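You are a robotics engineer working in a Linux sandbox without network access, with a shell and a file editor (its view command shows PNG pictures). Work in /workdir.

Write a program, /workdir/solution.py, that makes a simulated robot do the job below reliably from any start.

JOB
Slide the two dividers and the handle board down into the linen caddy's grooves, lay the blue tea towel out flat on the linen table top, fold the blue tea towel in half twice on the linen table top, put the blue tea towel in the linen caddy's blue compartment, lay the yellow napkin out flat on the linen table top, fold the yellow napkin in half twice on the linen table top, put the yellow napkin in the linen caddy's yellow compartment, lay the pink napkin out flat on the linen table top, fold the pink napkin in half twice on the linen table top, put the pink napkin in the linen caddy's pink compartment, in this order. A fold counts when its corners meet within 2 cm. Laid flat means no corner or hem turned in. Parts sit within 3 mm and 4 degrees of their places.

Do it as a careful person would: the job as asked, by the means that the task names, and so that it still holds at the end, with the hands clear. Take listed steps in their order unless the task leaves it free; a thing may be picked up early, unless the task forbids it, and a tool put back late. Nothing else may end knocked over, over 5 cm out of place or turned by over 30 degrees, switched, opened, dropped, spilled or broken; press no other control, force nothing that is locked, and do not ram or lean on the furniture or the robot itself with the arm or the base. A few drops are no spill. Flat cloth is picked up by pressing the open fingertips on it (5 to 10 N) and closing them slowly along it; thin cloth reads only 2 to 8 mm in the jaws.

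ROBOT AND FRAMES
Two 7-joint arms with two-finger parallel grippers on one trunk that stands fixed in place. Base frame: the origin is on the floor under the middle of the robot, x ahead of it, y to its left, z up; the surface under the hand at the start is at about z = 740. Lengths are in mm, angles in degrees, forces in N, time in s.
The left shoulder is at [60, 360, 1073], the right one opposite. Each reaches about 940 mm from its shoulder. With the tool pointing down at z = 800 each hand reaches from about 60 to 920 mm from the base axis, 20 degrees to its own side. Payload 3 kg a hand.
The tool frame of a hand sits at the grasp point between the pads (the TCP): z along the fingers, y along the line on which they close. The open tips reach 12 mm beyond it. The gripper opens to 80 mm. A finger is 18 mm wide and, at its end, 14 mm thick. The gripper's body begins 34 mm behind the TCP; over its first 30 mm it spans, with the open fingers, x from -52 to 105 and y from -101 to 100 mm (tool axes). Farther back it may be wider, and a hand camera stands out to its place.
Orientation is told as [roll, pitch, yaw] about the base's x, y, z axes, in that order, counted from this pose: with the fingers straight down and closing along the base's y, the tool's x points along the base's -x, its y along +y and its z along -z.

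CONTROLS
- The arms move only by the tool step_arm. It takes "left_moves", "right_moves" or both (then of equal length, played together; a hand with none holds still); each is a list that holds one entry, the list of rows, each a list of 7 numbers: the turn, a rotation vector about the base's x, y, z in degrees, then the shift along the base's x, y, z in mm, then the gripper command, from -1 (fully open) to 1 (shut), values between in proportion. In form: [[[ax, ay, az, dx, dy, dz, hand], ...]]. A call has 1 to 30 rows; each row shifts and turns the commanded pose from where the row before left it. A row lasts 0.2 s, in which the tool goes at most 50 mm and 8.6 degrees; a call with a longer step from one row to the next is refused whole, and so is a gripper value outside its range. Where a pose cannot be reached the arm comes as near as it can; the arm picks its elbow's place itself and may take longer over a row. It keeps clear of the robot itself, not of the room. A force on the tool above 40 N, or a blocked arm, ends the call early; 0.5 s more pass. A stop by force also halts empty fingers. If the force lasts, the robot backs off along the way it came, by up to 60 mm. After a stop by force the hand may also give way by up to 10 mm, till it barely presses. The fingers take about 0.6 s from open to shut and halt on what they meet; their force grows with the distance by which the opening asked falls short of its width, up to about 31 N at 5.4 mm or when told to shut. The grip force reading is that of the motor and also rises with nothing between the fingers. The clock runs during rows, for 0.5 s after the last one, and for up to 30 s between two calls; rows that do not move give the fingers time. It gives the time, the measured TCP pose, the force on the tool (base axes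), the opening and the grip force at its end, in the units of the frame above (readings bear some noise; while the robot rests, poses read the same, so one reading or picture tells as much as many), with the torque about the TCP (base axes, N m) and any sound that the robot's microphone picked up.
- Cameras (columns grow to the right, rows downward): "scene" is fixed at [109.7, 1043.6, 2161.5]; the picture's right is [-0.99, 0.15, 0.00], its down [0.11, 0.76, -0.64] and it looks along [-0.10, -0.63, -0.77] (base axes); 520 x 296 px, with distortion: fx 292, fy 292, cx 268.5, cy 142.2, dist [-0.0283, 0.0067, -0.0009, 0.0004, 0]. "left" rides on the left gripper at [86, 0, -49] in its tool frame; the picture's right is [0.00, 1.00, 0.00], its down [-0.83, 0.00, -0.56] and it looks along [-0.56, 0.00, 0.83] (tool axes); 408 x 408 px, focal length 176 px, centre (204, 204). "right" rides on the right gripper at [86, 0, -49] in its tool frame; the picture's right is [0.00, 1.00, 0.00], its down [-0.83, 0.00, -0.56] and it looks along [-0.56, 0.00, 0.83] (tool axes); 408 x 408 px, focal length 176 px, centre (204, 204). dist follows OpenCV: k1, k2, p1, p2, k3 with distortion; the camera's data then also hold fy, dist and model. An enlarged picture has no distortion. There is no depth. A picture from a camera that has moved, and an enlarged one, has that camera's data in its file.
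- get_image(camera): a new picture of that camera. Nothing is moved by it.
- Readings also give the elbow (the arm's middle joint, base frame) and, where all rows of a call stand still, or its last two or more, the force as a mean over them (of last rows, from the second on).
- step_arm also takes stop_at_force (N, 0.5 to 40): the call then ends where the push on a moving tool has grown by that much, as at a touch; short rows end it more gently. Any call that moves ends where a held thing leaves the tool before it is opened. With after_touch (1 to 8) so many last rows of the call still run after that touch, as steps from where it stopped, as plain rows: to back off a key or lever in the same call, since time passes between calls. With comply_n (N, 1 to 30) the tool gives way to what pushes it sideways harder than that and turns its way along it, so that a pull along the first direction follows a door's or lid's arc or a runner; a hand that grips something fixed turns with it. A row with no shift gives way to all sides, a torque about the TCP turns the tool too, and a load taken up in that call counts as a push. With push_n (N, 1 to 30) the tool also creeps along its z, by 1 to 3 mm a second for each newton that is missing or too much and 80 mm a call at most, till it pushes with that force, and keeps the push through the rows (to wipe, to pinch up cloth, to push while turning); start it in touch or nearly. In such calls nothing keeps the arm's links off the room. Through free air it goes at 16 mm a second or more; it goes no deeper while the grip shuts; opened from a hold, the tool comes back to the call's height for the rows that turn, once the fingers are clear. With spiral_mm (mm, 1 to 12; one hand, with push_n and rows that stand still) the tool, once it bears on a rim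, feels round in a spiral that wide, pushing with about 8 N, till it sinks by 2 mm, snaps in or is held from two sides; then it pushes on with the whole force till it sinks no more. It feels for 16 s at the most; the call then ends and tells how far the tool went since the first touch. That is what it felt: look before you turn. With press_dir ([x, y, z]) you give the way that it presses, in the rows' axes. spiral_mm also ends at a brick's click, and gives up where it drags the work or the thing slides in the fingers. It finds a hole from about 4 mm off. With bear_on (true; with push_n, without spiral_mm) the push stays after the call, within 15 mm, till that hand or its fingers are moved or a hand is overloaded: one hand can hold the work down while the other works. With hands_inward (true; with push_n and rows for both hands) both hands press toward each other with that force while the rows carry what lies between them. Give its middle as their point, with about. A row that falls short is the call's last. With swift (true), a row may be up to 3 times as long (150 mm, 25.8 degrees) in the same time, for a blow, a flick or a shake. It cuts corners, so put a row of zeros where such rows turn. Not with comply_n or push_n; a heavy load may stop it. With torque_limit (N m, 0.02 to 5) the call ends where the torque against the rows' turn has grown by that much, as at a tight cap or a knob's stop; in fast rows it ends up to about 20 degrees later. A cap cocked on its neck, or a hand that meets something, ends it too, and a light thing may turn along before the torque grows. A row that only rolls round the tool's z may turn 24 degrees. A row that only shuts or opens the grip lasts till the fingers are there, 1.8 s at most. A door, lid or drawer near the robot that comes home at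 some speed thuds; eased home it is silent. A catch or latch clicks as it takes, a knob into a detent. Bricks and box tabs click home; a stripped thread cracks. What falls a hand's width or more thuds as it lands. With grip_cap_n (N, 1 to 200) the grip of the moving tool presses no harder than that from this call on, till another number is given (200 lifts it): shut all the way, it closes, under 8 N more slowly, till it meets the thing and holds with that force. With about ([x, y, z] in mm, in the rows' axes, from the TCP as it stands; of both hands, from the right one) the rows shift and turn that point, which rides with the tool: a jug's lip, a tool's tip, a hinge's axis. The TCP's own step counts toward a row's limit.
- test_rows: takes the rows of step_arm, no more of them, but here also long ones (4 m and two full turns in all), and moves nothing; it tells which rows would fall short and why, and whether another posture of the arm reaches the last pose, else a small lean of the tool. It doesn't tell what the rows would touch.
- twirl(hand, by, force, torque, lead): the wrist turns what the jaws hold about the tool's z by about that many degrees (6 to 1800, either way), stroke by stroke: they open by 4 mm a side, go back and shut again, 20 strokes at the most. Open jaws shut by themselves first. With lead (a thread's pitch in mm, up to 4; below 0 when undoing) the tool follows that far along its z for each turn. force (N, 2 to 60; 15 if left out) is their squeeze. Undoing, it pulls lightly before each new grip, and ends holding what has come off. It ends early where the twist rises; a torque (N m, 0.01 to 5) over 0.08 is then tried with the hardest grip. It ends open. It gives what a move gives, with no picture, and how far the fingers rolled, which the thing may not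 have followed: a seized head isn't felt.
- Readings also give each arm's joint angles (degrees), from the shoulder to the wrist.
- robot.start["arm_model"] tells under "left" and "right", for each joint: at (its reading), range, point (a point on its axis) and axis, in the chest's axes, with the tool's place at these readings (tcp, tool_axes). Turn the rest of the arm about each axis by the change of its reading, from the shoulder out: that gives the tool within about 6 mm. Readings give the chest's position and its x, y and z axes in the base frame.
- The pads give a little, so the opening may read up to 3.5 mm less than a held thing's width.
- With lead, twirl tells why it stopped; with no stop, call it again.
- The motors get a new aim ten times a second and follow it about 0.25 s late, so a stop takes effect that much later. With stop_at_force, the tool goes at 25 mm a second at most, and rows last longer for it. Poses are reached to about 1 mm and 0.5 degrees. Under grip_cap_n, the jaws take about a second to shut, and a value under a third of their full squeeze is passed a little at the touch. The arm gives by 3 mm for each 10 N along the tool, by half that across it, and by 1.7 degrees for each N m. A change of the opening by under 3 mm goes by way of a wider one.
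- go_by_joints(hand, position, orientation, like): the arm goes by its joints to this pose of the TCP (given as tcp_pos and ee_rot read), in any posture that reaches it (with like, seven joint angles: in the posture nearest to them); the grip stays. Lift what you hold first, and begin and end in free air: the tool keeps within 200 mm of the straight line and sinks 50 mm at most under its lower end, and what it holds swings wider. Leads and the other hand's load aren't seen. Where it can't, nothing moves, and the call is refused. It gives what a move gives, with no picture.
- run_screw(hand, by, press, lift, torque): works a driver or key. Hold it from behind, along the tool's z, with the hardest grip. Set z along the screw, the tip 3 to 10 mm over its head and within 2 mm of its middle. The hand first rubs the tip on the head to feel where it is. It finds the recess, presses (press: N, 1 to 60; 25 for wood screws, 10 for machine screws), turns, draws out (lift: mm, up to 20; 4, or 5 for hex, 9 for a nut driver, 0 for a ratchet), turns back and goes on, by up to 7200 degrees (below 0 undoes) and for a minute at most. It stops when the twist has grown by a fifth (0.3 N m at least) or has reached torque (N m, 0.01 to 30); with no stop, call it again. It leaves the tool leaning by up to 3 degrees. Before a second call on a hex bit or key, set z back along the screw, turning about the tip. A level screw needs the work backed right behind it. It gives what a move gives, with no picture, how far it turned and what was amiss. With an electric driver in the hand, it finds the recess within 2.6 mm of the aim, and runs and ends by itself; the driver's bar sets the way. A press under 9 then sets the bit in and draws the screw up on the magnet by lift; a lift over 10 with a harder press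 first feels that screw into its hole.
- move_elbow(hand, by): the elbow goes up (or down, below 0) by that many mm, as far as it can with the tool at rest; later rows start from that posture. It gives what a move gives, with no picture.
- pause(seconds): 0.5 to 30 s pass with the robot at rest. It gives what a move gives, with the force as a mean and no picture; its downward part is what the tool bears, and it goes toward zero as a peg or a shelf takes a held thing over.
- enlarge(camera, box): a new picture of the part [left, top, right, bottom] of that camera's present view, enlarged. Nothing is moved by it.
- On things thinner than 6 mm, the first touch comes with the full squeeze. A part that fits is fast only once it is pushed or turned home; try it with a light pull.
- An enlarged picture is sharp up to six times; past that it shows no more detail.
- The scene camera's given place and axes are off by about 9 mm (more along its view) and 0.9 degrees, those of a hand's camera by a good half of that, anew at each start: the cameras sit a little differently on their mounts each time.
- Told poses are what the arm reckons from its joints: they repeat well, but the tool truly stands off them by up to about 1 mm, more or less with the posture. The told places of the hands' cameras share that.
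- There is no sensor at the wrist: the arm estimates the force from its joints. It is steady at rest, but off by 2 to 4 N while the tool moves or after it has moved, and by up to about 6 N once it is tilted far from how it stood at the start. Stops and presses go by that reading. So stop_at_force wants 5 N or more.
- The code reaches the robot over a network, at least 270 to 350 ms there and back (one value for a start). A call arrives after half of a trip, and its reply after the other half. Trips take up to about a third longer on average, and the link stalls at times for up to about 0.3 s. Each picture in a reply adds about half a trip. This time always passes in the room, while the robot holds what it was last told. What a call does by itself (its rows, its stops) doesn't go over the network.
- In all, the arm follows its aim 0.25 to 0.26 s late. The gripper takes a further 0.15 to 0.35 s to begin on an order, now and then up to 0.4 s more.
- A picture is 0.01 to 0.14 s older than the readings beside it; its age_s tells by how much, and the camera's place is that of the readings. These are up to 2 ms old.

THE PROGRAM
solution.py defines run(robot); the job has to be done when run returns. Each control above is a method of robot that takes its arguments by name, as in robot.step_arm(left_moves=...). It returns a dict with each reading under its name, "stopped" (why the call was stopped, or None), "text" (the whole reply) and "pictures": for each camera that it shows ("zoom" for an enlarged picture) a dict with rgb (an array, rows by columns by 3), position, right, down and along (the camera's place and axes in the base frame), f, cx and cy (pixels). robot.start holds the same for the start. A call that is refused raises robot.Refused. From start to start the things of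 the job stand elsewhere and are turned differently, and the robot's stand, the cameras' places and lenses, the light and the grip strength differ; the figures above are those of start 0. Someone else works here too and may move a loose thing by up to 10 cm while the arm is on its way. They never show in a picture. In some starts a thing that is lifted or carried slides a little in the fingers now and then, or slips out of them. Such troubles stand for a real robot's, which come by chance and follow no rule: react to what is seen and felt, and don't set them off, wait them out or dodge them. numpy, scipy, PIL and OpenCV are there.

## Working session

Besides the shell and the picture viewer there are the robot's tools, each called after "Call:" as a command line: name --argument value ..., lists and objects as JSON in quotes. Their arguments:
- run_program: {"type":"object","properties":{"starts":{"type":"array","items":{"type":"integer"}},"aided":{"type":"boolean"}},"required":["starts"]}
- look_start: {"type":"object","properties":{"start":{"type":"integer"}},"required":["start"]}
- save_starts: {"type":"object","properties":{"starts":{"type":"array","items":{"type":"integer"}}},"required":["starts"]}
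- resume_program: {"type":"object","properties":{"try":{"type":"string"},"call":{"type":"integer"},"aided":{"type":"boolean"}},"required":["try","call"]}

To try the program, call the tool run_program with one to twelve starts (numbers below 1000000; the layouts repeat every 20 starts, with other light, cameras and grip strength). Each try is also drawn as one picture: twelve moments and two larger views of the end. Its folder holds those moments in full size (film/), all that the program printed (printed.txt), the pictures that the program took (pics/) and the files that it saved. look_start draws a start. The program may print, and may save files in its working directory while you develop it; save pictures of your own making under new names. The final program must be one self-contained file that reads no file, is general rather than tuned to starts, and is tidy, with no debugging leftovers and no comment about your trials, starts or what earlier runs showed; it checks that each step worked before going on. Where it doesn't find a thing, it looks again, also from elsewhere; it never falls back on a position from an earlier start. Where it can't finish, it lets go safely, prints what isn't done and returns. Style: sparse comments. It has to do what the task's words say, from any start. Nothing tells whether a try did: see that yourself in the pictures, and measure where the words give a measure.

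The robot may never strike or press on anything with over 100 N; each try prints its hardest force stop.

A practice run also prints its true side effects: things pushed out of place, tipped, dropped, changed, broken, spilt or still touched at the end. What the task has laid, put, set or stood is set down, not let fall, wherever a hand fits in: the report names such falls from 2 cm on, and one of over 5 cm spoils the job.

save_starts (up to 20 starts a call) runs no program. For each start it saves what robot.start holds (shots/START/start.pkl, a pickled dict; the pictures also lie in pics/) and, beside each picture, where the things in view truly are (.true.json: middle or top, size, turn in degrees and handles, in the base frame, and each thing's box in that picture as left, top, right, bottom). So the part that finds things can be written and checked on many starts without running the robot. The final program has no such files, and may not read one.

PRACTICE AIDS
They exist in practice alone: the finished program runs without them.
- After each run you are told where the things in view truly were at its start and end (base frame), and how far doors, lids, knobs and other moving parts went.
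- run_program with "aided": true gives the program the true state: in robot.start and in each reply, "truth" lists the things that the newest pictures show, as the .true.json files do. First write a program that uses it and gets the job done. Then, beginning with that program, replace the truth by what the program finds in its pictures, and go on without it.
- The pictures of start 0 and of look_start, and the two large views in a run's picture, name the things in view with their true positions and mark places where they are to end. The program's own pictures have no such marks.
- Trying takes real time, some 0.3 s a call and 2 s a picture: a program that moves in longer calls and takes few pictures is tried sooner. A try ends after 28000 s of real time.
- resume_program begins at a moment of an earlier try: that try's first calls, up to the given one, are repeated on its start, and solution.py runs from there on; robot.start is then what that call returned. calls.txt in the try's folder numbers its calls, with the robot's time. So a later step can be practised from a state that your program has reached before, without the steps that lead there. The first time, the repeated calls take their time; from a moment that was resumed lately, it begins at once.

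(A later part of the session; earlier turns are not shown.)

```bash
cd /workdir; sed -n 330,704p src/d_cloth.py; cat src/e_run.py; cat exp/k0.py exp/k2.py; cat tools/b.sh tools/build.sh
```

```text
    def stance(self, grasp):
        """Grips for both hands on these two points, or None if they cannot get there."""
        ends = sorted(grasp.ends, key=lambda end: -end[1])
        for left, right in (ends, ends[::-1]):
            line = wrap(heading(left - right), 90)
            swings = [s for s in ((0,) if grasp.whole else (0, 30, -30, 60, -60)) if abs(line + s - 90) < 108]
            if abs(line - 90) > 108:
                continue
            bites = {hand: self.bite(end, line + 90, swings) for hand, end in zip(HANDS, (left, right))}
            if max(bite[0] for bite in bites.values()) > (55 if grasp.whole else 90):
                continue
            for out in (-3, 10, 18):
                grips = {hand: pair(spot, line + swing, 0, DOWN, out, 0, PINCH)[hand] for hand, (_, spot, swing) in bites.items()}
                roomy = clearance(grips) > np.interp(abs(line - 90), (40, 80), (110, 170))
                if roomy and self.reachable(grips, *self.hoist(grips, self.table.front + 120, 300)):
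                    return grips
        return None

    def spread(self, grips):
        """Stretches the held edge and draws the cloth over the table's front edge onto the table."""
        arms, table, cloth, top = self.arms, self.table, self.cloth, 10 + 0.85 * self.diagonal
        arms.follow(chain(*self.hoist(grips, table.front + 90, top)))
        gap = self.tighten(self.diagonal) if self.holds() else 0
        if not self.holds():
            return self.put_down()
        gap, y, far = min(gap, 2 * (self.lane - table.right - 35)), self.lane, table.back - 30
        if gap < cloth.long - 110 and cloth.long > 300:
            far, beside = table.front + 356, self.lane - table.holder[1]
            y = table.holder[1] + np.copysign(max(abs(beside), 45), beside)
        for near, lean, low in ((table.front - 34, 25, 0.6 * cloth.short), (table.front - 26, 45, 0.6 * cloth.short), (NEAREST, 25, top - 60)):
            ways = self.sweep(gap, [(near, y, top, lean), (near, y, low, lean), (near + 140, y, max(90, low - 70), 25), (far, y, 38, 8)])
            if arms.can(ways):
                break
        if self.lay(ways, 38):
            self.let_go(HANDS, (10, 0))
            self.place = vec((table.front + far) / 2 + 20, y)

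    def smooth(self, grips):
        """Lays the cloth down towards the robot, lets the held hem hang out, and draws it back."""
        arms, table, cloth, y = self.arms, self.table, self.cloth, self.lane
        hang, far, near = cloth.short - 15, table.back - 20, max(NEAREST, table.front - 14)
        arms.follow(chain(*self.hoist(grips, far, hang + 15)), step=35, rest=2)
        gap = self.tighten(cloth.long) if self.holds() else 0
        if not self.holds():
            return self.put_down()
        track = [(far - 15, y, hang, 0), (far - 80, y, hang - 32, 0), (near + 48, y, 55, 10), (near, y, 38, 15)]
        if not self.lay(self.sweep(gap, track), 24):
            return
        arms.grip(HANDS, 50, rest=3)
        arms.rise()
        hem = near + cloth.short - 64
        if self.touch_down(pair(vec(hem - 45, y), 90, cloth.long - 80, DOWN, -3, 0, 20), 6):
            arms.shift(HANDS, (table.front + 291 - hem, 0, 0), step=15, push_n=6)
        arms.rise()
        self.place = vec(table.front + 170, y)

    def run_of(self, hand):
        """Where this hand begins and ends when it draws the cloth out along the lane."""
        return np.clip(self.lane + SIDE[hand] * self.diagonal * vec(0.5, -0.47), self.table.right + 45, self.left - 45)

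    def draw_out(self, hand):
        """Lifts what this hand has pinched and draws it out along the lane."""
        (first, last), side, turn = self.run_of(hand), SIDE[hand], SQUARE_ON[hand]
        x, top = self.table.front + 146, TABLE + self.diagonal
        if self.lay({hand: [Way(raised(self.arms.at(hand), TABLE + 0.6 * self.diagonal)), Way((x, first, top), turn),
                            Way((x, first - side * 110, top - 70)), Way((x, last, TABLE + 40), turn)]}, 40):
            self.let_go([hand])
            self.place, self.tail = vec(x, self.lane), vec(0, side)

    def trail(self, shape):
        """Draws the cloth out by one corner."""
        arms = self.arms
        corners = sorted(shape.corners, key=lambda c: -self.rating(shape, c) * self.random.uniform(0.7, 1))
        inner = [(shape.middle + (point - shape.middle) * 0.6, heading(point - shape.middle)) for point in shape.points[::40]]
        for target, closing in [(c.at, heading(c.inward)) for c in corners] + inner:
            cost, spot, swing = self.bite(target, closing, (0, 30, -30, 60, -60))
            for hand in sorted(HANDS, key=lambda h: -SIDE[h] * spot[1]) if cost < 80 else ():
                side, other = SIDE[hand], OTHER[hand]
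                grip = {hand: Way(raised(spot, DOWN), closing_along(hand, closing + swing), PINCH + 4)}
                arms.move({other: arms.make_room(other, side * min(side * self.run_of(hand)[1], side * spot[1]))})
                if self.reachable(grip):
                    if self.pinch(grip):
                        self.draw_out(hand)
                    return
        for hand in HANDS:
            arms.unwind(hand)

    def turn_out(self, shape, corner):
        """Opens a turned-in corner: one fingertip pins the cloth while the other strokes outwards over the crease."""
        arms = self.arms
        crease = shape.points[np.linalg.norm(shape.points - corner, axis=1).argmin()]
        depth = norm(crease - corner)
        outward = unit(unit(corner - shape.middle) + (corner - crease) / 12)
        pin, stroke = crease - outward * (depth + 22), min(78, 1.6 * depth + 30)
        for hand in sorted(HANDS, key=lambda h: -SIDE[h] * corner[1]):
            grip = {hand: Way(raised(pin, DOWN - 1), closing_along(hand, heading(outward)), 4)}
            arms.travel(backed(grip, 110))
            if self.reachable(grip, {hand: Way(grip[hand].at + raised(outward, 0) * stroke / 2)}):
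                if self.touch_down(grip, 5):
                    at = arms.at(hand)
                    arms.follow({hand: [Way(at + raised(outward, 0) * (w - 4) / 2, None, w) for w in np.arange(10, stroke, 6)]}, rest=2)
                return arms.rise()

    def is_flat(self, shape):
        frame, cloth = oblong(shape), self.cloth
        sides = np.linalg.norm(frame.corners - np.roll(frame.corners, -1, 0), axis=1)
        return (np.abs(sides - (cloth.short, cloth.long) * 2).max() < 9 and shape.area > 0.95 * cloth.long * cloth.short
                and min(shape.depth(corner) for corner in frame.corners) > -7
                and abs(frame.facing) < 20 and norm(frame.middle - (self.table.front + 170, self.lane)) < 70)

    def ears(self, shape):
        """How deeply each corner of a nearly spread cloth is turned in, for those that are."""
        if shape.area < 0.8 * self.cloth.long * self.cloth.short:
            return {}
        return {k: -shape.depth(corner) for k, corner in enumerate(oblong(shape).corners) if -55 < shape.depth(corner) <= -7}

    def best_grasp(self, shape, stale, ear):
        """The most promising grasp in reach and its grips; an ear that lies underneath calls for the edge across from it."""
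        def promise(grasp):
            opposite = ear is not None and grasp.whole and (np.mean(grasp.ends, 0) - shape.middle)[0] * (ear - shape.middle)[0] < -6000
            return grasp.score * (5 if opposite else 1) * self.random.lognormal(0, 0.02 + 0.08 * stale)

        for hand in HANDS:
            self.arms.poise(hand, 30)
        for grasp in sorted(self.grasps(shape), key=promise, reverse=True)[:16]:
            grips = self.stance(grasp)
            if grips:
                return grasp, grips
        return None, None

    def lay_flat(self):
        """Spreads the cloth again and again till it lies flat; gives its rectangle."""
        best, stale, stroked = 0.0, 0, {}
        for _ in range(40):
            shape = self.look()
            if self.is_flat(shape):
                return oblong(shape)
            ears, cover = self.ears(shape), shape.area / (self.cloth.long * self.cloth.short)
            yielding = [k for k, depth in ears.items() if depth < 0.7 * stroked.get(k, np.inf)]
            if yielding:
                stroked[yielding[0]] = ears[yielding[0]]
                self.turn_out(shape, oblong(shape).corners[yielding[0]])
                continue
            ear = oblong(shape).corners[max(ears, key=ears.get)] if ears and cover > 0.93 else None
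            stale = 0 if cover > 1.08 * best else stale + 1
            best, grips = max(best, cover), None
            if stale < (9 if cover > 0.8 else 5) and abs(shape.middle[1] - self.lane) < 170:
                grasp, grips = self.best_grasp(shape, stale, ear)
            if not grips:
                self.trail(shape)
                best, stale, stroked = 0.0, 0, {}
            elif self.pinch(grips):
                flip = ear is not None and ear[0] > shape.middle[0] + 60 > np.mean(grasp.ends, 0)[0] + 120
                smooth = grasp.whole and cover > 0.64 and not flip
                holder = min(HANDS, key=lambda hand: norm(grips[hand].at[:2] - grasp.ends[0]))
                self.tail, stroked = vec(1, 0) if smooth else vec(-1, 0.4 * SIDE[holder] * grasp.side), {}
                (self.smooth if smooth else self.spread)(grips)
        raise Failed(f'the {self.cloth.name} would not lie flat')

    def doubling(self, flat, line, end, out):
        """Grips on the cloth's middle line, way points that lift it by them, and those that lay it down doubled."""
        hang, gap = (self.cloth.long - PINCH) / 2 + 12, flat.depth - 60
        start = -skim_length(hang)

        def stop(run, height, back):
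            return pair(end + (0, run - start / 2 - 12), line, gap, TABLE + height, out, back if line else -back)

        lift = [pair(flat.middle, line + flat.facing, gap, TABLE + hang + 35, out), stop(start, hang + 25, 20)]
        lay = [stop(start + 25, hang + 4, 20), stop(start + 130, hang - 20, 20), stop(0, 29, 17)]
        return pair(flat.middle, line + flat.facing, gap, DOWN, out, 0, PINCH), lift, lay

    def line_up(self, flat):
        """Brings the arms into postures in which they can make the first fold; gives its way points, or None."""
        arms = self.arms
        for line, flare in ((0, 70), (180, 70), (0, 130), (180, 130), (0, 10)):
            arms.rise()
            arms.follow(chain(pair(flat.middle, 90, 400, TABLE + 280, 5, 0, PINCH),
                              pair(flat.middle, 50 + line * 4 / 9, 330, TABLE + 240, 10)))
            for hand in HANDS:
                arms.poise(hand, flare)
            for margin in (21, 46):
                for out in (8, 14, 2):
                    end = vec(self.table.front + margin + self.cloth.short / 2, self.lane)
                    grips, lift, lay = self.doubling(flat, line, end, out)
                    if self.reachable(grips, *lift, *lay):
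                        return grips, lift, lay
        return None

    def measure(self, middle, size, corners):
        """The rectangle that the folded cloth covers, or None if layers stick out at the corners that should meet."""
        self.place = middle
        shape = self.look(size / 2 + 45)
        found = oblong(shape)
        excess = np.max([spans(shape, found, corner) for corner in corners], 0) - size
        neat = (excess < (7.5, 4.5 + 0.02 * size[1])).all() and max(size - (found.depth, found.width)) < 7
        return found if neat and min(shape.depth(found.corners[corner]) for corner in corners) > -14 else None

    def fold_once(self, flat):
        """Lifts the flat cloth by its middle line and lays it down doubled, fold to the left; gives its rectangle, or None."""
        arms = self.arms
        ways = self.line_up(flat)
        if ways is None or not self.pinch(ways[0]):
            return None
        _, lift, lay = ways
        arms.follow(chain(*lift), step=25, rest=2)
        if not self.holds() or any(arms.off(hand, lift[-1][hand]) > 15 for hand in HANDS):
            return self.put_down()
        if not self.lay(chain(*lay), 15):
            return None
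        fold = (arms.at('left') + arms.at('right'))[:2] / 2
        self.let_go(HANDS, (0, 25))
        self.stand_off()
        self.tail = vec(0, -1)
        return self.measure(fold + (0, 15 - flat.width / 4), vec(flat.depth, flat.width / 2), (0, 1))

    def clasping(self, spots, lean):
        """Way points in which the rear fingers come up from under an overhanging hem and raise it."""
        tilt = np.radians(lean)
        opening = min(78, 35 / np.sin(tilt))
        deep = opening * np.sin(tilt) - 7
        track = ((-OVERHANG - 8, 40), (-OVERHANG - 8, -deep), (-max(6, OVERHANG - 0.7 * deep * np.tan(tilt)), -deep), (-10, -3), (-3, 3))
        return [fingertips(spots, self.table.front + x, z, lean, opening) for x, z in track]

    def edge_lean(self, spots):
        """Brings the hands over the table's front edge; gives the greatest lean at which they can clasp there."""
        arms = self.arms
        arms.travel(fingertips(spots, self.table.front + 106, 130, 10, 40))
        for flare in (30, 120):
            for hand in spots:
                arms.poise(hand, flare)
            for lean in (38, 31, 25, 20, 16, 12):
                if arms.can(chain(*self.clasping(spots, lean)), 50, 8.5):
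                    return lean
        raise Failed("the table's front edge is out of reach")

    def slide(self, hem, inward, length, y):
        """Presses on the folded cloth and slides it till this hem overhangs the table's front edge."""
        arms, inset = self.arms, np.clip(length / 2, 62, 85)
        goal = vec(self.table.front - OVERHANG - 3 + inset, y)
        for hand in ('right', 'left'):
            grip = {hand: Way(raised(hem + along(inward) * inset, DOWN), SQUARE_ON[hand] + (0, 0, inward), 40)}
            arms.travel(backed(grip, 110))
            if self.reachable(grip, {hand: Way(raised(goal, DOWN), SQUARE_ON[hand])}) and self.touch_down(grip, 6):
                arms.move({hand: Way(raised(goal, arms.at(hand)[2]), SQUARE_ON[hand])}, step=12, least=int(abs(inward) / 5) + 1)
                arms.rise()
                self.place = vec(self.table.front + length / 2, y)
                return True
        return False

    def clasp(self, hem, inward, length, width):
        """Takes all the layers of a hem between the fingers; gives the hands' places along the edge, or None."""
        arms, y = self.arms, np.clip(20, self.table.right + 140, self.left - 140)
        if not self.slide(hem, inward, length, y):
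            return None
        spots = {'left': y + width / 2 - 30, 'right': y - width / 2 + 30} if width > 160 else {'right': y}
        lean = self.edge_lean(spots)
        ways = self.clasping(spots, lean)
        arms.move(ways[0])
        arms.follow(chain(*ways[1:]), step=8, least=2)
        for _ in range(3):
            opening = max(arms.width(hand) for hand in spots)
            closing = [fingertips(spots, self.table.front - 3, 3, lean, w) for w in np.linspace(opening, 9, int(opening / 7))[1:]]
            if not closing or not arms.follow(chain(*closing), least=2):
                break
        arms.grip(spots, SHUT, rest=2)
        if self.holds(spots):
            return spots
        arms.grip(spots, 40, rest=1)
        self.stand_off()
        return None

    def arc(self, spots, track):
        """Way points for clasping hands, from (distance from the front edge, height, lean) points."""
        return chain(*[fingertips(spots, self.table.front + x, z, lean) for x, z, lean in track])

    def far_hem(self, strip):
        """How far from the front edge the half that stays on the table ends, or None if that is not seen."""
        corner = vec(self.table.front + strip.depth - OVERHANG, self.place[1] - strip.width / 2)
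        plan = self.eyes.plan('right', corner + (-55, 8), corner + (45, 100), TABLE + 3)
        mask = cloth_mask(plan, self.cloth.colour, self.eyes.wood['right']) > 0
        ends = np.where(mask, plan.xy[..., 0], 0).max(0)[mask[5] & plan.seen[-5] & ~mask[-5]]
        return np.median(ends) - self.table.front if len(ends) > 30 else None

    def fold_again(self, strip):
        """Turns the near end of the doubled cloth over onto its far end; gives the packet, or None."""
        reach = strip.depth / 2 - OVERHANG
        spots = self.clasp(strip.corners[[0, 3]].mean(0), strip.facing, strip.depth, strip.width)
        if not spots or not self.lay(self.arc(spots, ((6, 16, 18), (0.45 * reach, 0.5 * reach, 8), (reach - 16, reach - 20, 0))), 12):
            return None
        far = self.far_hem(strip) or strip.depth - OVERHANG - 8
        # What is missing between the edge and the far hem is in the jaws, and falls forwards when they open.
        end = far - (strip.depth - far) - 3
        if not self.lay(self.arc(spots, ((end / 2 + 22, end / 2 - 14, -8), (end - 40, 40, -16), (end, 18, -20))), 12):
            return None
        self.let_go(spots, (15, 0))
        self.tail = vec(1, 0)
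        return self.measure(vec(self.table.front + far - strip.depth / 4, self.place[1]), vec(strip.depth / 2, strip.width), (1,))

    def stowing(self, length, tilt):
        """Way points that draw the hanging packet over the caddy's wall and lay it in its compartment."""
        caddy, hang = self.table.caddy, length - OVERHANG + TIP
        track = ((160, hang + 70, 0, 0), (140, hang + 35, 0, 0), (70, 0.8 * hang + 25, 10, 0.5), (10, 0.55 * hang + 20, 15, 1),
                 (31 - length / 2, 40, 15, 1))
        return [Way(raised(placed(caddy, (COMPARTMENTS[self.cloth.colour][0], -y)), TABLE + z),
                    leaning(leaning(vec(0, 0, caddy[2]), along(caddy[2] - 90), lean), along(caddy[2]), tilt * (part if tilt < 0 else 1)))
                for y, z, lean, part in track]

    def in_caddy(self, middle, half):
        """Looks at this part of the caddy; gives the points, in its frame, that have the cloth's colour."""
        caddy, (patch, contrast) = self.table.caddy, COMPARTMENTS[self.cloth.colour]
        middle, wood = placed(caddy, (middle, 0)), self.eyes.wood['right']
        self.eyes.go('right', (min(middle[0], 740), middle[1] - 20, TABLE + max(340, 1.6 * half)), SQUARE_ON['right'] + (0, 12, 0))
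        plan = self.eyes.plan('right', middle - (half, 190), middle + (half, 190), FLOOR + 4)
        mask = cloth_mask(plan, self.cloth.colour, wood) & ((chroma(plan.rgb) - wood - GREEN) @ contrast > 0.5 * contrast @ contrast)
        points = plan.xy[cv2.morphologyEx(mask, cv2.MORPH_CLOSE, np.ones((13, 13))) > 0] - caddy[:2]
        return points @ np.array([along(caddy[2]), along(caddy[2] + 90)]).T - (patch, 0)

    def stowed(self, packet):
        """True if the cloth lies inside its compartment and is still as long and wide as the packet was."""
        points = self.in_caddy(COMPARTMENTS[self.cloth.colour][0], 140)
        outside = (np.abs(points) > (86, 126)).any(1).sum()
        widths = np.histogram(points[:, 1], np.arange(-130, 131, 2))[0] / 2
        widths = widths[widths > 2 * PATCH[0] + 9]
        return outside < 150 and abs(2 * len(widths) - packet.width) < 18 and abs(np.median(widths) - packet.depth) < 14

    def fetch(self):
        """Takes the cloth back to the lane if any of it lies in or on the caddy; true if it did."""
        arms, caddy, patch = self.arms, self.table.caddy, COMPARTMENTS[self.cloth.colour][0]
        for _ in range(5):
            points = self.in_caddy(0, 300)
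            points = points[(np.abs(points + (patch, 0)) < CADDY + (0, 55)).all(1) & (points[:, 1] < CADDY[1])]
            loose = points[(np.abs(points) > PATCH + 5).any(1)]
            if len(loose) < 600:
                break
            spots = points[::37]
            spots = spots[np.argsort(np.linalg.norm(spots - loose.mean(0), axis=1) + self.random.uniform(0, 25, len(spots)))]
            grips = ({'right': Way(raised(placed(caddy, spot + (patch, 0)), DOWN + 8), vec(0, tilt, caddy[2] + yaw), 60)}
                     for spot in spots[::5][:30] for yaw, tilt in ((0, 0), (0, -10), (180, 0)))
            grip = next(filter(self.reachable, grips), None)
            if grip and self.pinch(grip):
                arms.move({'left': arms.make_room('left', self.run_of('right')[1])})
                self.draw_out('right')
                return True
        return False

    def stow(self, packet):
        """Carries the packet into its compartment by the side where its hems meet; true if it lies there."""
        arms, table, hang = self.arms, self.table, packet.width - OVERHANG
        table.refind_caddy()
        routes = (self.stowing(packet.width, tilt) for tilt in (0, -8, 8, 14, -14, 20))
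        route = next((r for r in routes if not touches(self.fixtures(), r[-1], 26) and arms.can({'right': r})), None)
        if route is None:
            raise Failed(f'the {self.cloth.colour} compartment is out of reach')
        spots = self.clasp(packet.corners[:2].mean(0), packet.facing + 90, packet.width, packet.depth)
        if not spots:
            return False
        track = ((6, 16, 18), (0.35 * hang, 0.5 * hang, 5), (0.7 * hang, hang, 0), (0.7 * hang, hang + 70, 0))
        if not self.lay(self.arc(spots, track), 20):
            return False
        if self.lay({'right': [route[0]] * 3}, 25) and self.lay({'right': route[1:]}, 15):
            self.let_go(spots, along(table.caddy[2] + 90) * 15)
        if self.stowed(packet):
            return True
        self.fetch()
        return False

    def put_away(self):
        """Takes the cloth through all its steps; where one of them spoils it, they begin again."""
        self.choose_lane()
        for _ in range(7):
            strip = self.fold_once(self.lay_flat())
            packet = strip and self.fold_again(strip)
            if packet and self.stow(packet):
                return self.table.filled.append(self.cloth.colour)
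        raise Failed(f'the {self.cloth.name} would not fold neatly')


def run(robot):
    arms = Arms(robot)
    eyes = Eyes(robot, arms)
    to_do = [f'fit the {board.name}' for board in BOARDS] + [f'lay out, fold and stow the {cloth.name}' for cloth in CLOTHS]
    try:
        table = Table(arms, eyes)
        fitter = Fitter(arms, eyes, table)
        for board in BOARDS:
            fitter.fit(board)
            del to_do[0]
        for cloth in CLOTHS:
            Linen(cloth, arms, eyes, table, fitter.obstacles).put_away()
            del to_do[0]
    except (Failed, robot.Refused) as reason:
        print(f'Stopped: {reason}. Not done: {"; ".join(to_do)}.')
    arms.release()
def C(s):
    t = things(s.cloth.name); return np.array(t[0]['own_corners']) if t else None
def op(s):
    t = things(s.cloth.name); return t[0]['lies_open'] if t else -1
def gaps(s):
    c = C(s); return c is not None and np.round([norm(c[i] - c[j]) for i, j in ((0, 1), (1, 2), (2, 3), (3, 0), (0, 2), (1, 3))]).astype(int).tolist()
def ob(o): return o and f'mid {o.middle.round()} f {o.facing:.0f} d {o.depth:.0f} w {o.width:.0f}'
def on_look(s, sh, *a):
    if D.t > D.cap: raise Failed('too long')
    D.last = (s.plan, sh, f'{s.cloth.colour[0]} {op(s)}', D.n); draw(s.plan, sh, s.cloth.name, [], D.last[2])
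    pickle.dump(dict(mount=s.eyes.mount, wood=s.eyes.wood, caddy=s.table.caddy, front=s.table.front, holder=s.table.holder), open('cal.pkl', 'wb'))
    log('look', D.n, s.cloth.colour, f'area {sh.area / s.cloth.long / s.cloth.short:.2f} open {op(s)}')
def pre_pinch(s, grips):
    draw(D.last[0], D.last[1], s.cloth.name, [g.at for g in grips.values()], D.last[2])
def rel(s, facing, origin):
    c = C(s)
    return c is not None and np.round(np.c_[(c[:, :2] - origin) @ along(facing), (c[:, :2] - origin) @ along(facing + 90), c[:, 2] - 740]).astype(int).tolist()
hook(Linen, 'look', on_look, tag('look'))
hook(Linen, 'pinch', None, pre_pinch)
hook(Linen, 'gather', lambda s, r, g: log(' pinch', s.holds(g), [(h[0], s.arms.width(h), int(w.turn[2]), round(float(s.arms.at(h)[2]))) for h, w in g.items()], D.pressed), lambda s, g: setattr(D, 'pressed', [(round(float(s.arms.force(h)[2])), round(float(s.arms.at(h)[2]), 1)) for h in g]))
hook(Linen, 'stance', lambda s, r, g: log(' grasp', round(float(g.score), 2), int(norm(np.subtract(*g.ends))), 'whole' * g.whole, 'edge' * g.side, 'OK' if r else 'no'))
hook(Linen, 'touch_down', lambda s, r, g, *a: None if r else log(' NO TOUCH', [(s.arms.at(h), w.at, s.arms.force(h)[2]) for h, w in g.items()]))
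hook(Linen, 'tighten', lambda s, r, *a: log(' taut', round(r), [s.arms.width(h) for h in HANDS]))
for n in ('turn_out', 'spread', 'smooth', 'trail', 'put_down'): hook(Linen, n, None, lambda s, *a, n=n: log(' ' + n))
hook(Linen, 'choose_lane', lambda s, r: log('LANE', s.cloth.colour, round(s.lane), 'right', round(s.table.right), 'front', round(s.table.front)), tag('lane'))
def on_flat(s, r, sh):
    if sh.area < .9 * s.cloth.long * s.cloth.short: return
    o = oblong(sh); log('FLAT' if r else 'not flat', ob(o), np.linalg.norm(o.corners - np.roll(o.corners, -1, 0), axis=1).round(), np.round([sh.depth(c) for c in o.corners]), 'true', gaps(s), rel(s, o.facing, o.middle))
hook(Linen, 'is_flat', on_flat)
def on_measure(s, r, middle, size, corners):
    sh = D.last[1]; o = oblong(sh); log('FOLD', bool(r), ob(o), 'excess', *[(spans(sh, o, c) - size).round() for c in corners], np.round([sh.depth(c) for c in o.corners]), 'true', gaps(s), rel(s, o.facing, o.middle))
    if len(corners) == 1 and D.close:
        c = raised(o.corners[1] + (-12, 12), TABLE + 4); D.tag = 'corner'; s.eyes.go('right', c + (20, -60, 170), SQUARE_ON['right'] + (0, 12, 0))
        v = s.eyes.close_up('right', [c + (x, y, 0) for x in (-45, 45) for y in (-45, 45)]); cv2.imwrite('s%03d_corner.png' % D.n, np.ascontiguousarray(v.rgb[..., ::-1]))
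D.close = True
hook(Linen, 'measure', on_measure); hook(Linen, 'shove', None, lambda s, p, by: log('shove', p.round(), round(by)))
def shot(s, h, name):
    p = s.arms.at(h); D.tag = name; v = s.eyes.close_up(h, [p + (x, y, z) for x in (-75, 60) for y in (-70, 70) for z in (20, -25)])
    cv2.imwrite('s%03d_%s.png' % (D.n, name), np.ascontiguousarray(v.rgb[..., ::-1])); log(' ', name, s.arms.width(h), gaps(s), rel(s, 0, p[:2]))
hook(Linen, 'edge_lean', lambda s, r, w: log(' station', r, np.round(list(w.values()))))
hook(Linen, 'far_hem', lambda s, r, w: log(' far', r and round(r), 'depth', round(w.depth), 'true', rel(s, 0, vec(s.table.front, s.place[1]))), tag('far'))
hook(Linen, 'fetch', None, lambda s: log(' fetch'))
hook(Linen, 'clasp', lambda s, r, *a: log(' clasp', bool(r), [s.arms.width(h) for h in HANDS]))
hook(Linen, 'line_up', lambda s, r, f: log(' line_up', r and [(w.at.round(), w.turn.round()) for w in r[2][-1].values()]))
hook(Linen, '__init__', lambda s, *a: setattr(D, 'linen', s))
hook(Arms, 'poise', None, lambda s, h, f=0: log(' poise', f) if h == 'left' and f not in (30, 70) else None)
def on_stowed(s, r, packet):
    c = placed(s.table.caddy, (COMPARTMENTS[s.cloth.colour][0], 0)); p = D.points; w = np.histogram(p[:, 1], np.arange(-130, 131, 2))[0] / 2; w = w[w > 109]
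    log('STOW', r, 'out', (np.abs(p) > (86, 126)).any(1).sum(), 2 * len(w) - round(packet.width), len(w) and round(np.median(w) - packet.depth), gaps(s), rel(s, 0, c))
hook(Linen, 'stowed', on_stowed, tag('stowed')); hook(Linen, 'in_caddy', lambda s, r, *a: setattr(D, 'points', r))
def tb(board): return things('white divider' if board.height == 40 else 'caddy handle board')
hook(Fitter, 'find', None, tag('find')); hook(Fitter, 'rescue', None, lambda s, b, p, k: log('rescue', b.name, p.round()))
hook(Fitter, 'slide_in', lambda s, r, *a: None if r else log('NOT IN', [s.arms.width(h) for h in HANDS]))
hook(Fitter, 'fit', lambda s, r, b: log('seated', b.name, 'holder', s.table.holder.round(), [t['centre'] for t in things('slotted holder')]))
_run = run
def run(robot):
    robot = Spy(robot); D.cap = 1750; log('layout', layout(robot) if D.truth else '?')
    try: _run(robot)
    except Exception:
        import traceback; log(traceback.format_exc()[-700:]); raise
    log('END')
#!/bin/sh
cd /workdir; cat src/*.py exp/dbg.py "$@" > solution.py; python3 -m py_compile solution.py
#!/bin/sh
# build.sh [experiment file]: the sources, plus the debug hooks and an experiment if given
cd /workdir
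if [ -n "$1" ]; then cat src/*.py exp/dbg.py "$1" > solution.py; else cat src/*.py > solution.py; fi
python3 -m py_compile solution.py
```

```bash
cd /workdir; cat exp/dbg.py | head -120; cat tools/seq.py; ls shots | head -30
```

```text
import time, pickle
np.set_printoptions(precision=1, suppress=True, linewidth=200)
T0 = time.time()
class D: n = 0; truth = None; t = 0; tag = 'pic'; now = {}
def log(*a):
    with open('log.txt', 'a') as f: print('[%4.0f %4.0f]' % (time.time() - T0, D.t), *a, file=f)
def things(name, truth=None): return [t for t in (truth or D.truth or []) if t['name'] == name]
def cs(name):
    t = things(name)
    if not t: return None
    C = np.array(t[0]['own_corners'])
    return f"{C.astype(int).tolist()} o={t[0]['lies_open']} top={t[0]['top_z']:.0f}".replace(', ', ',')
def sides(name):
    t = things(name)
    if not t: return None
    C = np.array(t[0]['own_corners']); return np.linalg.norm(C - np.roll(C, -1, 0), axis=1).astype(int).tolist()
class Spy:
    def __init__(s, robot):
        s.robot = robot; s.start = robot.start; s.Refused = robot.Refused; D.truth = robot.start.get('truth'); D.now = dict(robot.start)
    def __getattr__(s, name):
        def call(**k):
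            r = getattr(s.robot, name)(**k)
            if r.get('truth'): D.truth = r['truth']
            if 'time_s' in r and 'left_tcp_pos' in r: D.t = r['time_s']; D.now.update(r)
            if name != 'test_rows':
                if r.get('stopped') and 'stop_at_force' not in k: log('STOP', r['stopped'][:90], list(k), [(D.now[h + '_tcp_pos'], D.now[h + '_force']) for h in HANDS] if 'limit' in r['stopped'] else '')
                for l in r['text'].split('\n'):
                    if 'out of reach' in l: log('REACH', l[:5], l[l.find('('):][:130], D.now[l.split()[0] + '_tcp_pos'])
            for cam, p in (r.get('pictures') or {}).items():
                D.n += 1; n = 'p%03d_%s' % (D.n, D.tag)
                pickle.dump({**p, 'truth': r.get('truth'), 'hand': k.get('camera'), 'state': {a: v for a, v in D.now.items() if a not in ('pictures', 'text', 'truth', 'arm_model')}}, open(n + '.pkl', 'wb'))
            return r
        return call
def draw(plan, sh, name=None, marks=(), text=''):
    im = np.clip(plan.rgb * 1.2, 0, 255).astype(np.uint8)[..., ::-1].copy()
    P = lambda p: tuple(int(round(v)) for v in (np.array(p[:2]) - plan.low)[::-1])
    if sh is not None:
        for c in sh.corners:
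            if c.quality > .15:
                cv2.circle(im, P(c.at), 3, (0, 0, 255), -1); cv2.putText(im, '%d' % min(9, c.quality * 10), P(c.at - c.inward * 16), 0, .6, (255, 255, 255), 2)
    for t in things(name):
        for c in t['own_corners']: cv2.drawMarker(im, P(c), (255, 255, 0), cv2.MARKER_TILTED_CROSS, 12, 2)
    for m in marks: cv2.circle(im, P(m), 11, (0, 255, 0), 2)
    cv2.putText(im, text, (4, 22), 0, .7, (255, 255, 255), 2)
    cv2.imwrite('v%03d.png' % D.n, im)
LAY = [[809.0, -18.0], [721.0, -40.0], [761.0, -163.0], [770.0, -61.0], [771.0, -183.0], [824.0, -4.0], [770.0, -195.0], [811.0, -50.0], [787.0, -100.0], [671.0, 31.0], [865.0, -122.0], [824.0, -167.0], [809.0, -129.0], [785.0, 75.0], [813.0, -46.0], [720.0, -61.0], [817.0, -20.0], [832.0, -146.0], [768.0, 90.0], [771.0, -191.0]]
def layout(robot):
    c = things('caddy handle board', robot.start['truth'])[0]['centre'][:2]
    return int(np.argmin(np.linalg.norm(np.array(LAY) - c, axis=1)))
NAMES = ['blue tea towel', 'yellow napkin', 'pink napkin']
def hook(cls, name, after=None, before=None):
    f = getattr(cls, name)
    def g(self, *a, **k):
        if before: before(self, *a)
        r = f(self, *a, **k)
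        if after:
            o = after(self, r, *a)
            if o is not None: return o
        return r
    setattr(cls, name, g)
def tag(t):
    def f(*a): D.tag = t
    return f
def boards(): return [(t['centre'], t['yaw'], t['tilt']) for t in D.truth or [] if 'board' in t['name'] or 'div' in t['name']]
import sys, glob, re
# seq.py RUN: the sequence of moves and covers of each try
for d in sorted(glob.glob(f'runs/{sys.argv[1]}_*')):
    out = []
    for l in open(d + '/log.txt'):
        m = re.match(r'\[ *\d+ +(\d+)\] (.*)', l)
        if not m: continue
        t, s = m.groups(); w = s.split()
        if w[0] == 'layout': out.append('L' + w[1])
        elif w[0] == 'LANE': out.append(f'\n  {w[1]}@{t}')
        elif w[0] == 'look': out.append('%d' % (100 * float(w[4])))
        elif w[0] == 'grasp' and w[-1] == 'OK': out.append('W' if 'whole' in w else 'e' if 'edge' in w else 'c')
        elif w[0] in ('trail', 'spread', 'smooth', 'turn_out', 'put_down', 'shove'): out.append({'trail': 'TR', 'spread': 'sp', 'smooth': 'sm', 'turn_out': 'to', 'put_down': 'PD', 'shove': 'shove'}[w[0]])
        elif w[0] == 'pinch' and w[1] == 'False': out.append('miss')
        elif w[0] == 'clasp' and w[1] == 'False': out.append('noclasp')
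        elif w[0] == 'NO': out.append('notouch')
        elif w[0] == 'STOP': out.append('!')
        elif w[0] in ('FLAT', 'FAILED', 'END'): out.append(f'{w[0]}@{t}')
        elif w[0] in ('FOLD', 'STOW'): out.append(f'{w[0]}{"+" if w[1] == "True" else "-"}@{t}')
    print(d[-3:], ' '.join(out))
0
1
10
11
12
13
14
15
16
17
18
19
2
3
4
5
6
7
8
9
```

```bash
cd /workdir; python3 tools/seq.py 065 2>/dev/null | cut -c1-600; grep -n "put_down" -B7 runs/065_start210/printed.txt | cut -c1-220 | head -90
```

```text
200 L0 
  blue@304 41 c sp 62 e sp ! PD 25 c ! miss 24 c miss 25 c miss 25 c miss 25 TR 37 c miss 39 e ! sp 48 c sp 81 to 81 W sm 99 FLAT@713 52 FOLD+@760 26 FOLD+@807 STOW+@869 
  yellow@873 33 TR 28 c miss 33 c ! sp 30 c sp 47 c sp 59 W sp 87 to 87 to 87 W sm 100 to 100 W sm 101 to 101 W sm 101 to 101 W sm 101 to 100 W sm 101 W sm 101 to 101 to 100 W sm 101 W sm 101 W sm 101 to 100 W sm 101 TR END@1788
201 L1 
  blue@246 40 c sp 78 W sm 98 W sm 100 FLAT@392 51 FOLD+@437 26 FOLD+@491 STOW+@558 
  yellow@561 35 TR 33 c sp 36 c miss 37 c sp 63 W sp 89 W sm 104 FLAT@796 53 FOLD+@840 27 FOLD+@892 END@901
202 L2 
  blue@270 41 c sp 56 e sp 68 W sm 100 FLAT@409 51 FOLD+@457 26 FOLD+@503 STOW+@565 
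  yellow@569 33 TR 36 c sp 57 W sp 89 to 89 W sm 88 to 89 W sm 103 FLAT@825 53 FOLD+@864 27 FOLD+@909 END@919
203 L3 
  blue@470 41 c sp 51 e sp 62 e sp 51 e sp PD 20 c ! sp 31 c miss 30 c sp PD 20 TR ! 30 e sp 32 c sp 49 e sp 50 c miss 51 c sp 56 e sp 90 W sm 91 W sm 91 W sm 91 W sm 100 FLAT@1210 51 FOLD+@1258 26 FOLD+@1306 STOW+@1366 
  yellow@1369 35 TR 41 W miss 41 W ! sp 48 W sp 62 W sp 70 W sm ! PD 22 c sp 76 W sm 100 to 100 W sp 89 to END@1759
204 L4 ! END@335
205 L5 
  blue@227 41 c ! miss 44 c sp 73 W miss 74 W sm 93 to 93 W sm 101 to 100 FLAT@431 52 FOLD-@477 52 e sp 51 e miss 50 e ! sp 45 c sp 84 W sm 101 FLAT@700 52 FOLD+@752 26 FOLD+@808 STOW+@869 
  yellow@872 28 TR 39 e sp 49 c sp 90 to 90 W sm 103 to 103 W sm 104 to 104 FLAT@1147 54 FOLD+@1191 26 FOLD+@1238 END@1246
207 L7 
  blue@324 41 c sp 65 e miss 62 e sp 92 W sm 91 W sm 92 W sm 101 FLAT@612 51 FOLD-@661 51 e ! sp 48 e sp PD 22 e ! ! sp 24 c ! sp 32 TR 36 e sp 45 c miss 45 c miss 46 c sp 60 e sp 85 e sp 90 to 88 to 88 W sm 99 FLAT@1223 51 FOLD+@1276 26 FOLD+@1326 STOW+@1390 
  yellow@1393 33 TR 40 c sp 49 c sp 60 W sp 75 W sm 103 FLAT@1620 52 FOLD+@1660 27 FOLD+@1709 END@1718
209 L9 
  blue@241 40 e sp 71 e sp 90 W notouch 90 W sm 99 FLAT@392 ! 51 FOLD+@448 27 FOLD-@516 26 e miss 27 e sp 43 c miss 42 e sp 42 e sp 44 c sp 44 e sp 56 W sp 78 e sp 75 e sp 76 W sm 95 to 95 W sm 99 FLAT@1058 51 FOLD+@1115 27 FOLD+@1166 STOW+@1230 
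  yellow@1233 32 TR 28 c sp 56 W sp 90 to 90 W sm 101 FLAT@1418 52 FOLD+@1465 27 FOLD+@1513 END@1521
210 L10 
  blue@278 40 c ! sp 51 e sp ! PD 23 c ! sp 64 e sp 82 to 81 to 81 W sm ! 43 e ! sp ! 62 c ! sp 56 e sp 69 e ! sp 62 TR 41 c ! sp 55 e sp PD 22 e sp ! PD 19 c sp 28 TR 28 c sp 82 to 82 to 81 to 90 to 89 to 90 to 93 W sm 98 to 97 to 97 e sp ! 89 W sm 92 W sm ! 56 e sp 73 TR 40 e sp 46 e sp PD 28 e ! sp PD 21 c ! sp 47 e sp ! 67 e sp 91 W sm END@1782
213 L13 ! END@879
215 L15 
  blue@252 41 c miss 42 c sp 60 e sp 92 to 92 W sm 91 W sm 92 W sm 100 FLAT@540 52 FOLD+@590 26 FOLD+@642 STOW+@711 
  yellow@714 32 TR 49 W sp 52 c sp 89 to 89 W sm 102 FLAT@903 53 FOLD+@952 26 FOLD+@999 END@1009
217 L17 
  blue@248 41 c ! sp 86 to 94 to 94 to 93 W sp 87 W sm 100 FLAT@432 51 FOLD+@477 26 FOLD+@524 STOW+@592 
  yellow@596 32 TR 34 c miss 42 c sp 34 e sp 44 e sp 86 to 88 W sm 103 FLAT@867 53 FOLD+@912 27 FOLD+@965 END@974
```

```bash
cd /workdir; for r in 200 203 207 210; do echo == $r; grep -B4 "put_down" runs/065_start$r/log.txt | grep -v "grasp.*no$" | cut -c1-230; done | head -90
```

```text
== 200
[ 954  369]  pinch True [('l', 1.7, -106, 756), ('r', 2.3, 73, 755)] [(6, 755.7), (6, 754.3)]
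[ 954  369]  spread
[ 982  374]  taut 238 [1.7, 2.3]
[ 996  377] STOP stopped in row 6 (left hand): the held thing left the tool; the commanded pose is now the  ['left_moves', 'right_moves'] 
[ 996  377]  put_down
== 203
[1711  603]  grasp 0.31 174  edge OK
[1792  624]  pinch True [('l', 3.6, -91, 755), ('r', 4.8, 88, 756)] [(6, 754.3), (8, 756.1)]
[1792  624]  spread
[1831  631]  taut 236 [0.0, 4.8]
[1831  631]  put_down
--
[2183  709]  grasp 0.25 225   OK
[2270  728]  pinch True [('l', 2.8, -65, 755), ('r', 3.8, 144, 759)] [(8, 754.3), (6, 759.2)]
[2270  728]  spread
[2339  738]  taut 402 [2.8, 0.0]
[2339  738]  put_down
--
[5099 1558]  grasp 2.22 184 whole edge OK
[5148 1576]  pinch True [('l', 1.6, -177, 755), ('r', 2.0, 2, 755)] [(8, 754.7), (8, 755.1)]
[5148 1576]  smooth
[5157 1578] STOP stopped in row 7 (left hand): the held thing left the tool; the commanded pose is now the  ['left_moves', 'right_moves'] 
[5157 1578]  put_down
== 207
[2411  724]  pinch True [('l', 2.4, -96, 757), ('r', 2.6, 83, 756)] [(8, 756.2), (5, 755.5)]
[2411  724]  spread
[2452  730]  taut 102 [2.4, 2.4]
[2508  738] REACH left  (row 23: the arm would meet the other arm; short by 36.0 mm and 1.0 degrees) [648.5, 104.6, 838.8]
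[2508  738]  put_down
== 210
[ 995  357]  taut 109 [2.3, 2.3]
[1060  366] STOP stopped in row 27 (left hand): the arm was blocked (arm near the other arm); the commanded ['left_moves', 'right_moves'] 
[1060  366] REACH left  (row 27: the arm would meet the other arm; short by 26.0 mm and 1.0 degrees) [702.1, 57.5, 828.3]
[1060  366] REACH right (row 27: the arm would meet the other arm; short by 26.0 mm and 1.0 degrees) [700.1, -58.2, 825.8]
[1060  366]  put_down
--
[2881  827]  pinch True [('l', 2.2, -77, 755), ('r', 3.9, 102, 757)] [(9, 754.3), (8, 756.6)]
[2881  827]  spread
[2909  833]  taut 134 [2.2, 3.8]
[2962  842] REACH left  (row 26: the arm would meet the other arm; short by 12.0 mm and 0.0 degrees) [715.0, 67.4, 820.4]
[2962  842]  put_down
--
[3160  884]  taut 127 [2.6, 3.6]
[3254  892] STOP stopped in row 28 (left hand): the arm was blocked (arm near the other arm); the commanded ['left_moves', 'right_moves'] 
[3254  892] REACH left  (row 28: the arm would meet the other arm; short by 26.0 mm and 1.0 degrees) [734.8, 65.7, 806.1]
[3254  892] REACH right (row 28: the arm would meet the other arm; short by 26.0 mm and 1.0 degrees) [734.3, -66.6, 807.5]
[3254  892]  put_down
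--
[5108 1506]  pinch True [('l', 2.6, -47, 755), ('r', 2.5, 132, 757)] [(8, 755.4), (8, 757.0)]
[5108 1506]  spread
[5134 1512]  taut 133 [2.6, 2.3]
[5189 1522] REACH left  (row 27: the arm would meet the other arm; short by 24.0 mm and 1.0 degrees) [735.9, 66.0, 808.8]
[5189 1522]  put_down
--
[5303 1560]  pinch True [('l', 7.0, -95, 758), ('r', 6.4, 84, 758)] [(7, 757.0), (6, 757.1)]
[5303 1560]  spread
[5337 1565]  taut 124 [7.0, 3.2]
[5395 1574] REACH left  (row 27: the arm would meet the other arm; short by 24.0 mm and 1.0 degrees) [735.1, 61.3, 808.9]
[5395 1574]  put_down
```

```bash
cd /workdir; grep -h "STOP\|REACH" runs/065_start210/log.txt | cut -c1-260 | head -60;  grep "not flat\|FLAT" runs/065_start200/log.txt | cut -c1-260 | tail -16
```

```text
[ 711  302] STOP stopped in row 4 (right hand): the held thing left the tool; the commanded pose is now the ['left_moves', 'right_moves', 'push_n'] 
[ 843  319] REACH left  (row 28: the arm would meet the other arm; short by 33.0 mm and 1.0 degrees) [758.1, 72.5, 795.1]
[ 843  319] REACH right (row 28: the arm is stretched; short by 12.0 mm and 0.0 degrees) [775.9, -72.0, 784.2]
[ 864  322] REACH right (row 3: the arm would meet the other arm; short by 5.0 mm and 0.0 degrees) [781.2, -72.3, 812.9]
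[1060  366] STOP stopped in row 27 (left hand): the arm was blocked (arm near the other arm); the commanded ['left_moves', 'right_moves'] 
[1060  366] REACH left  (row 27: the arm would meet the other arm; short by 26.0 mm and 1.0 degrees) [702.1, 57.5, 828.3]
[1060  366] REACH right (row 27: the arm would meet the other arm; short by 26.0 mm and 1.0 degrees) [700.1, -58.2, 825.8]
[1199  399] STOP stopped in row 3 (right hand): the held thing left the tool; the commanded pose is now the ['left_moves', 'right_moves', 'push_n'] 
[1532  462] REACH right (row 4: the arm is stretched; short by 12.0 mm and 0.0 degrees) [792.4, -99.4, 811.0]
[1627  499] REACH left  (row 16: the arm is stretched; short by 16.0 mm and 1.0 degrees) [744.3, -66.8, 867.0]
[1730  529] REACH left  (row 5: joint 1 at its end (1 is at the shoulder); short by 9.0 mm and 3.0 degrees) [788.7, 116.2, 854.3]
[1827  550] STOP stopped in row 2 (right hand): the force on the tool passed its limit at 40 N (the reading ['left_moves', 'right_moves', 'push_n'] [([572.7, 156.3, 755.5], [0.5, -0.8, 3.1]), ([572.6, -157.0, 753.8], [-1.3, 0.1, -1.0])]
[1903  572] STOP stopped in row 6 (right hand): the held thing left the tool; the commanded pose is now the ['left_moves', 'right_moves', 'push_n'] 
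[2014  588] STOP stopped in row 28 (left hand): the arm was blocked (arm near the other arm); the commanded ['left_moves', 'right_moves'] 
[2014  588] REACH left  (row 28: the arm would meet the other arm; short by 14.0 mm and 0.0 degrees) [745.5, 75.5, 799.2]
[2014  588] REACH right (row 28: the arm would meet the other arm; short by 14.0 mm and 0.0 degrees) [746.2, -76.0, 799.0]
[2085  615] STOP stopped in row 5 (left hand): the held thing left the tool; the commanded pose is now the  ['left_moves', 'right_moves', 'push_n'] 
[2417  705] STOP stopped in row 5 (left hand): the held thing left the tool; the commanded pose is now the  ['left_moves', 'right_moves', 'push_n'] 
[2671  774] STOP stopped in row 1 (right hand): the held thing left the tool; the commanded pose is now the ['left_moves', 'right_moves'] 
[2797  796] REACH left  (row 28: the arm would meet the other arm; short by 20.0 mm and 1.0 degrees) [770.5, 82.3, 788.3]
[2797  796] REACH right (row 28: the arm is stretched; short by 4.0 mm and 0.0 degrees) [783.1, -83.4, 779.5]
[2809  799] REACH right (row 3: the arm is stretched; short by 12.0 mm and 0.0 degrees) [786.4, -84.3, 801.9]
[2962  842] REACH left  (row 26: the arm would meet the other arm; short by 12.0 mm and 0.0 degrees) [715.0, 67.4, 820.4]
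[3254  892] STOP stopped in row 28 (left hand): the arm was blocked (arm near the other arm); the commanded ['left_moves', 'right_moves'] 
[3254  892] REACH left  (row 28: the arm would meet the other arm; short by 26.0 mm and 1.0 degrees) [734.8, 65.7, 806.1]
[3254  892] REACH right (row 28: the arm would meet the other arm; short by 26.0 mm and 1.0 degrees) [734.3, -66.6, 807.5]
[3577  961] REACH right (row 1: the arm is stretched; short by 13.0 mm and 0.0 degrees) [651.8, 54.6, 1144.0]
[3928 1064] REACH left  (row 16: the arm is stretched; short by 22.0 mm and 2.0 degrees) [738.4, -75.8, 870.3]
[4399 1250] STOP stopped in row 28 (left hand): the arm was blocked (arm near the other arm); the commanded ['left_moves', 'right_moves'] 
[4399 1250] REACH left  (row 28: the arm is stretched; short by 8.0 mm and 0.0 degrees) [768.8, 81.0, 787.6]
[4399 1250] REACH right (row 28: the arm is stretched; short by 5.0 mm and 0.0 degrees) [767.9, -82.8, 785.1]
[4406 1253] REACH left  (row 4: the arm would meet the other arm; short by 7.0 mm and 0.0 degrees) [777.2, 80.8, 827.3]
[4686 1364] STOP stopped in row 3 (left hand): the force on the tool passed its limit at 40 N (the readings ['left_moves', 'right_moves', 'push_n'] [([585.5, 156.0, 752.8], [-1.0, -1.1, 0.6]), ([585.6, -154.9, 754.9], [-0.7, -0.5, 0.9])]
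[5189 1522] REACH left  (row 27: the arm would meet the other arm; short by 24.0 mm and 1.0 degrees) [735.9, 66.0, 808.8]
[5282 1554] STOP stopped in row 6 (right hand): the held thing left the tool; the commanded pose is now the ['left_moves', 'right_moves', 'push_n'] 
[5395 1574] REACH left  (row 27: the arm would meet the other arm; short by 24.0 mm and 1.0 degrees) [735.1, 61.3, 808.9]
[5540 1614] STOP stopped in row 6 (right hand): the held thing left the tool; the commanded pose is now the ['left_moves', 'right_moves', 'push_n'] 
[5774 1668] STOP stopped in row 23 (left hand): the arm was blocked (arm near the other arm); the commanded ['left_moves', 'right_moves'] 
[6045 1754] REACH left  (row 8: joint 1 at its end (1 is at the shoulder); short by 15.0 mm and 5.0 degrees) [777.2, 132.9, 898.9]
[4015 1188] not flat mid [536. -38.] f 2 d 253 w 249 [251. 235. 256. 264.] [-6. -2. -4. -2.] true [258, 233, 248, 253, 341, 360] [[-124, 126, 1], [134, 119, 1], [119, -112, 17], [-129, -127, 13]]
[4157 1233] not flat mid [550.   3.] f 1 d 252 w 253 [266. 247. 238. 259.] [-5. -7. -1. -5.] true [253, 232, 247, 252, 339, 357] [[-126, -123, 1], [-122, 130, 1], [110, 120, 14], [126, -126, 15]]
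[4195 1251] not flat mid [554.   0.] f 1 d 251 w 254 [264. 248. 238. 260.] [-5. -7. -1. -5.] true [253, 232, 249, 253, 340, 358] [[-126, -123, 1], [-122, 130, 1], [110, 121, 14], [127, -127, 14]]
[4317 1296] not flat mid [552.  -1.] f -0 d 256 w 250 [253. 236. 259. 263.] [-9. -1. -5. -3.] true [254, 231, 248, 251, 338, 357] [[-125, 126, 1], [129, 124, 2], [120, -106, 19], [-127, -125, 7]]
[4347 1313] not flat mid [535. -23.] f 0 d 254 w 251 [251. 237. 258. 266.] [-6. -1. -5. -4.] true [254, 236, 250, 254, 341, 361] [[-125, 126, 1], [129, 124, 2], [121, -111, 16], [-128, -128, 7]]
[4499 1371] not flat mid [523.   0.] f -4 d 252 w 254 [237. 250. 267. 258.] [ -4.  -0. -10.  -6.] true [250, 228, 250, 255, 336, 358] [[-127, 122, 1], [-121, -128, 1], [107, -120, 1], [128, 130, 1]]
[4537 1389] not flat mid [533.   7.] f -5 d 251 w 253 [238. 246. 264. 260.] [-5. -0. -6. -6.] true [253, 225, 250, 254, 334, 360] [[-125, 124, 1], [-121, -128, 1], [104, -118, 1], [129, 131, 1]]
[4661 1441] not flat mid [536.  -4.] f -1 d 257 w 248 [254. 236. 260. 260.] [-7. -1. -6. -7.] true [252, 228, 253, 249, 334, 360] [[-124, 122, 1], [128, 124, 2], [122, -104, 13], [-129, -127, 1]]
[4812 1491] not flat mid [520. -12.] f -2 d 258 w 248 [258. 260. 258. 235.] [ 1. -7. -7. -3.] true [255, 221, 252, 251, 335, 357] [[124, 124, 1], [-131, 118, 2], [-122, -103, 1], [129, -127, 1]]
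[4854 1509] not flat mid [533. -25.] f -2 d 256 w 249 [255. 261. 258. 238.] [ 1. -4. -7. -3.] true [254, 222, 253, 255, 334, 361] [[124, 125, 1], [-130, 119, 2], [-121, -103, 1], [130, -130, 1]]
[4888 1526] not flat mid [548. -11.] f -2 d 255 w 248 [254. 259. 255. 237.] [ 0. -4. -0. -4.] true [257, 221, 252, 256, 338, 358] [[127, 127, 1], [-129, 118, 2], [-121, -103, 1], [130, -129, 1]]
[5006 1578] not flat mid [532.  -2.] f -5 d 257 w 249 [256. 238. 258. 259.] [-6. -3. -4. -4.] true [255, 224, 253, 251, 336, 358] [[-124, 125, 1], [131, 120, 2], [123, -103, 9], [-129, -126, 1]]
[5115 1621] not flat mid [552.   2.] f 1 d 257 w 249 [256. 238. 258. 261.] [-6. -2. -4. -4.] true [257, 223, 252, 252, 337, 359] [[-125, 125, 1], [132, 120, 2], [124, -103, 8], [-128, -127, 5]]
[5244 1669] not flat mid [519.  -1.] f -2 d 252 w 254 [239. 252. 265. 257.] [-3.  0. -9. -6.] true [251, 226, 251, 254, 335, 359] [[-126, 123, 1], [-121, -128, 1], [104, -120, 1], [128, 130, 1]]
[5276 1689] not flat mid [545.  15.] f -2 d 251 w 253 [240. 249. 261. 258.] [-5.  0. -5. -6.] true [253, 225, 253, 253, 334, 361] [[-124, 125, 1], [-121, -128, 1], [104, -120, 1], [129, 131, 1]]
[5435 1746] not flat mid [535.   1.] f -1 d 257 w 249 [254. 237. 261. 260.] [-6. -2. -5. -7.] true [252, 227, 253, 248, 334, 359] [[-124, 122, 1], [128, 125, 2], [123, -102, 8], [-129, -126, 1]]
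```

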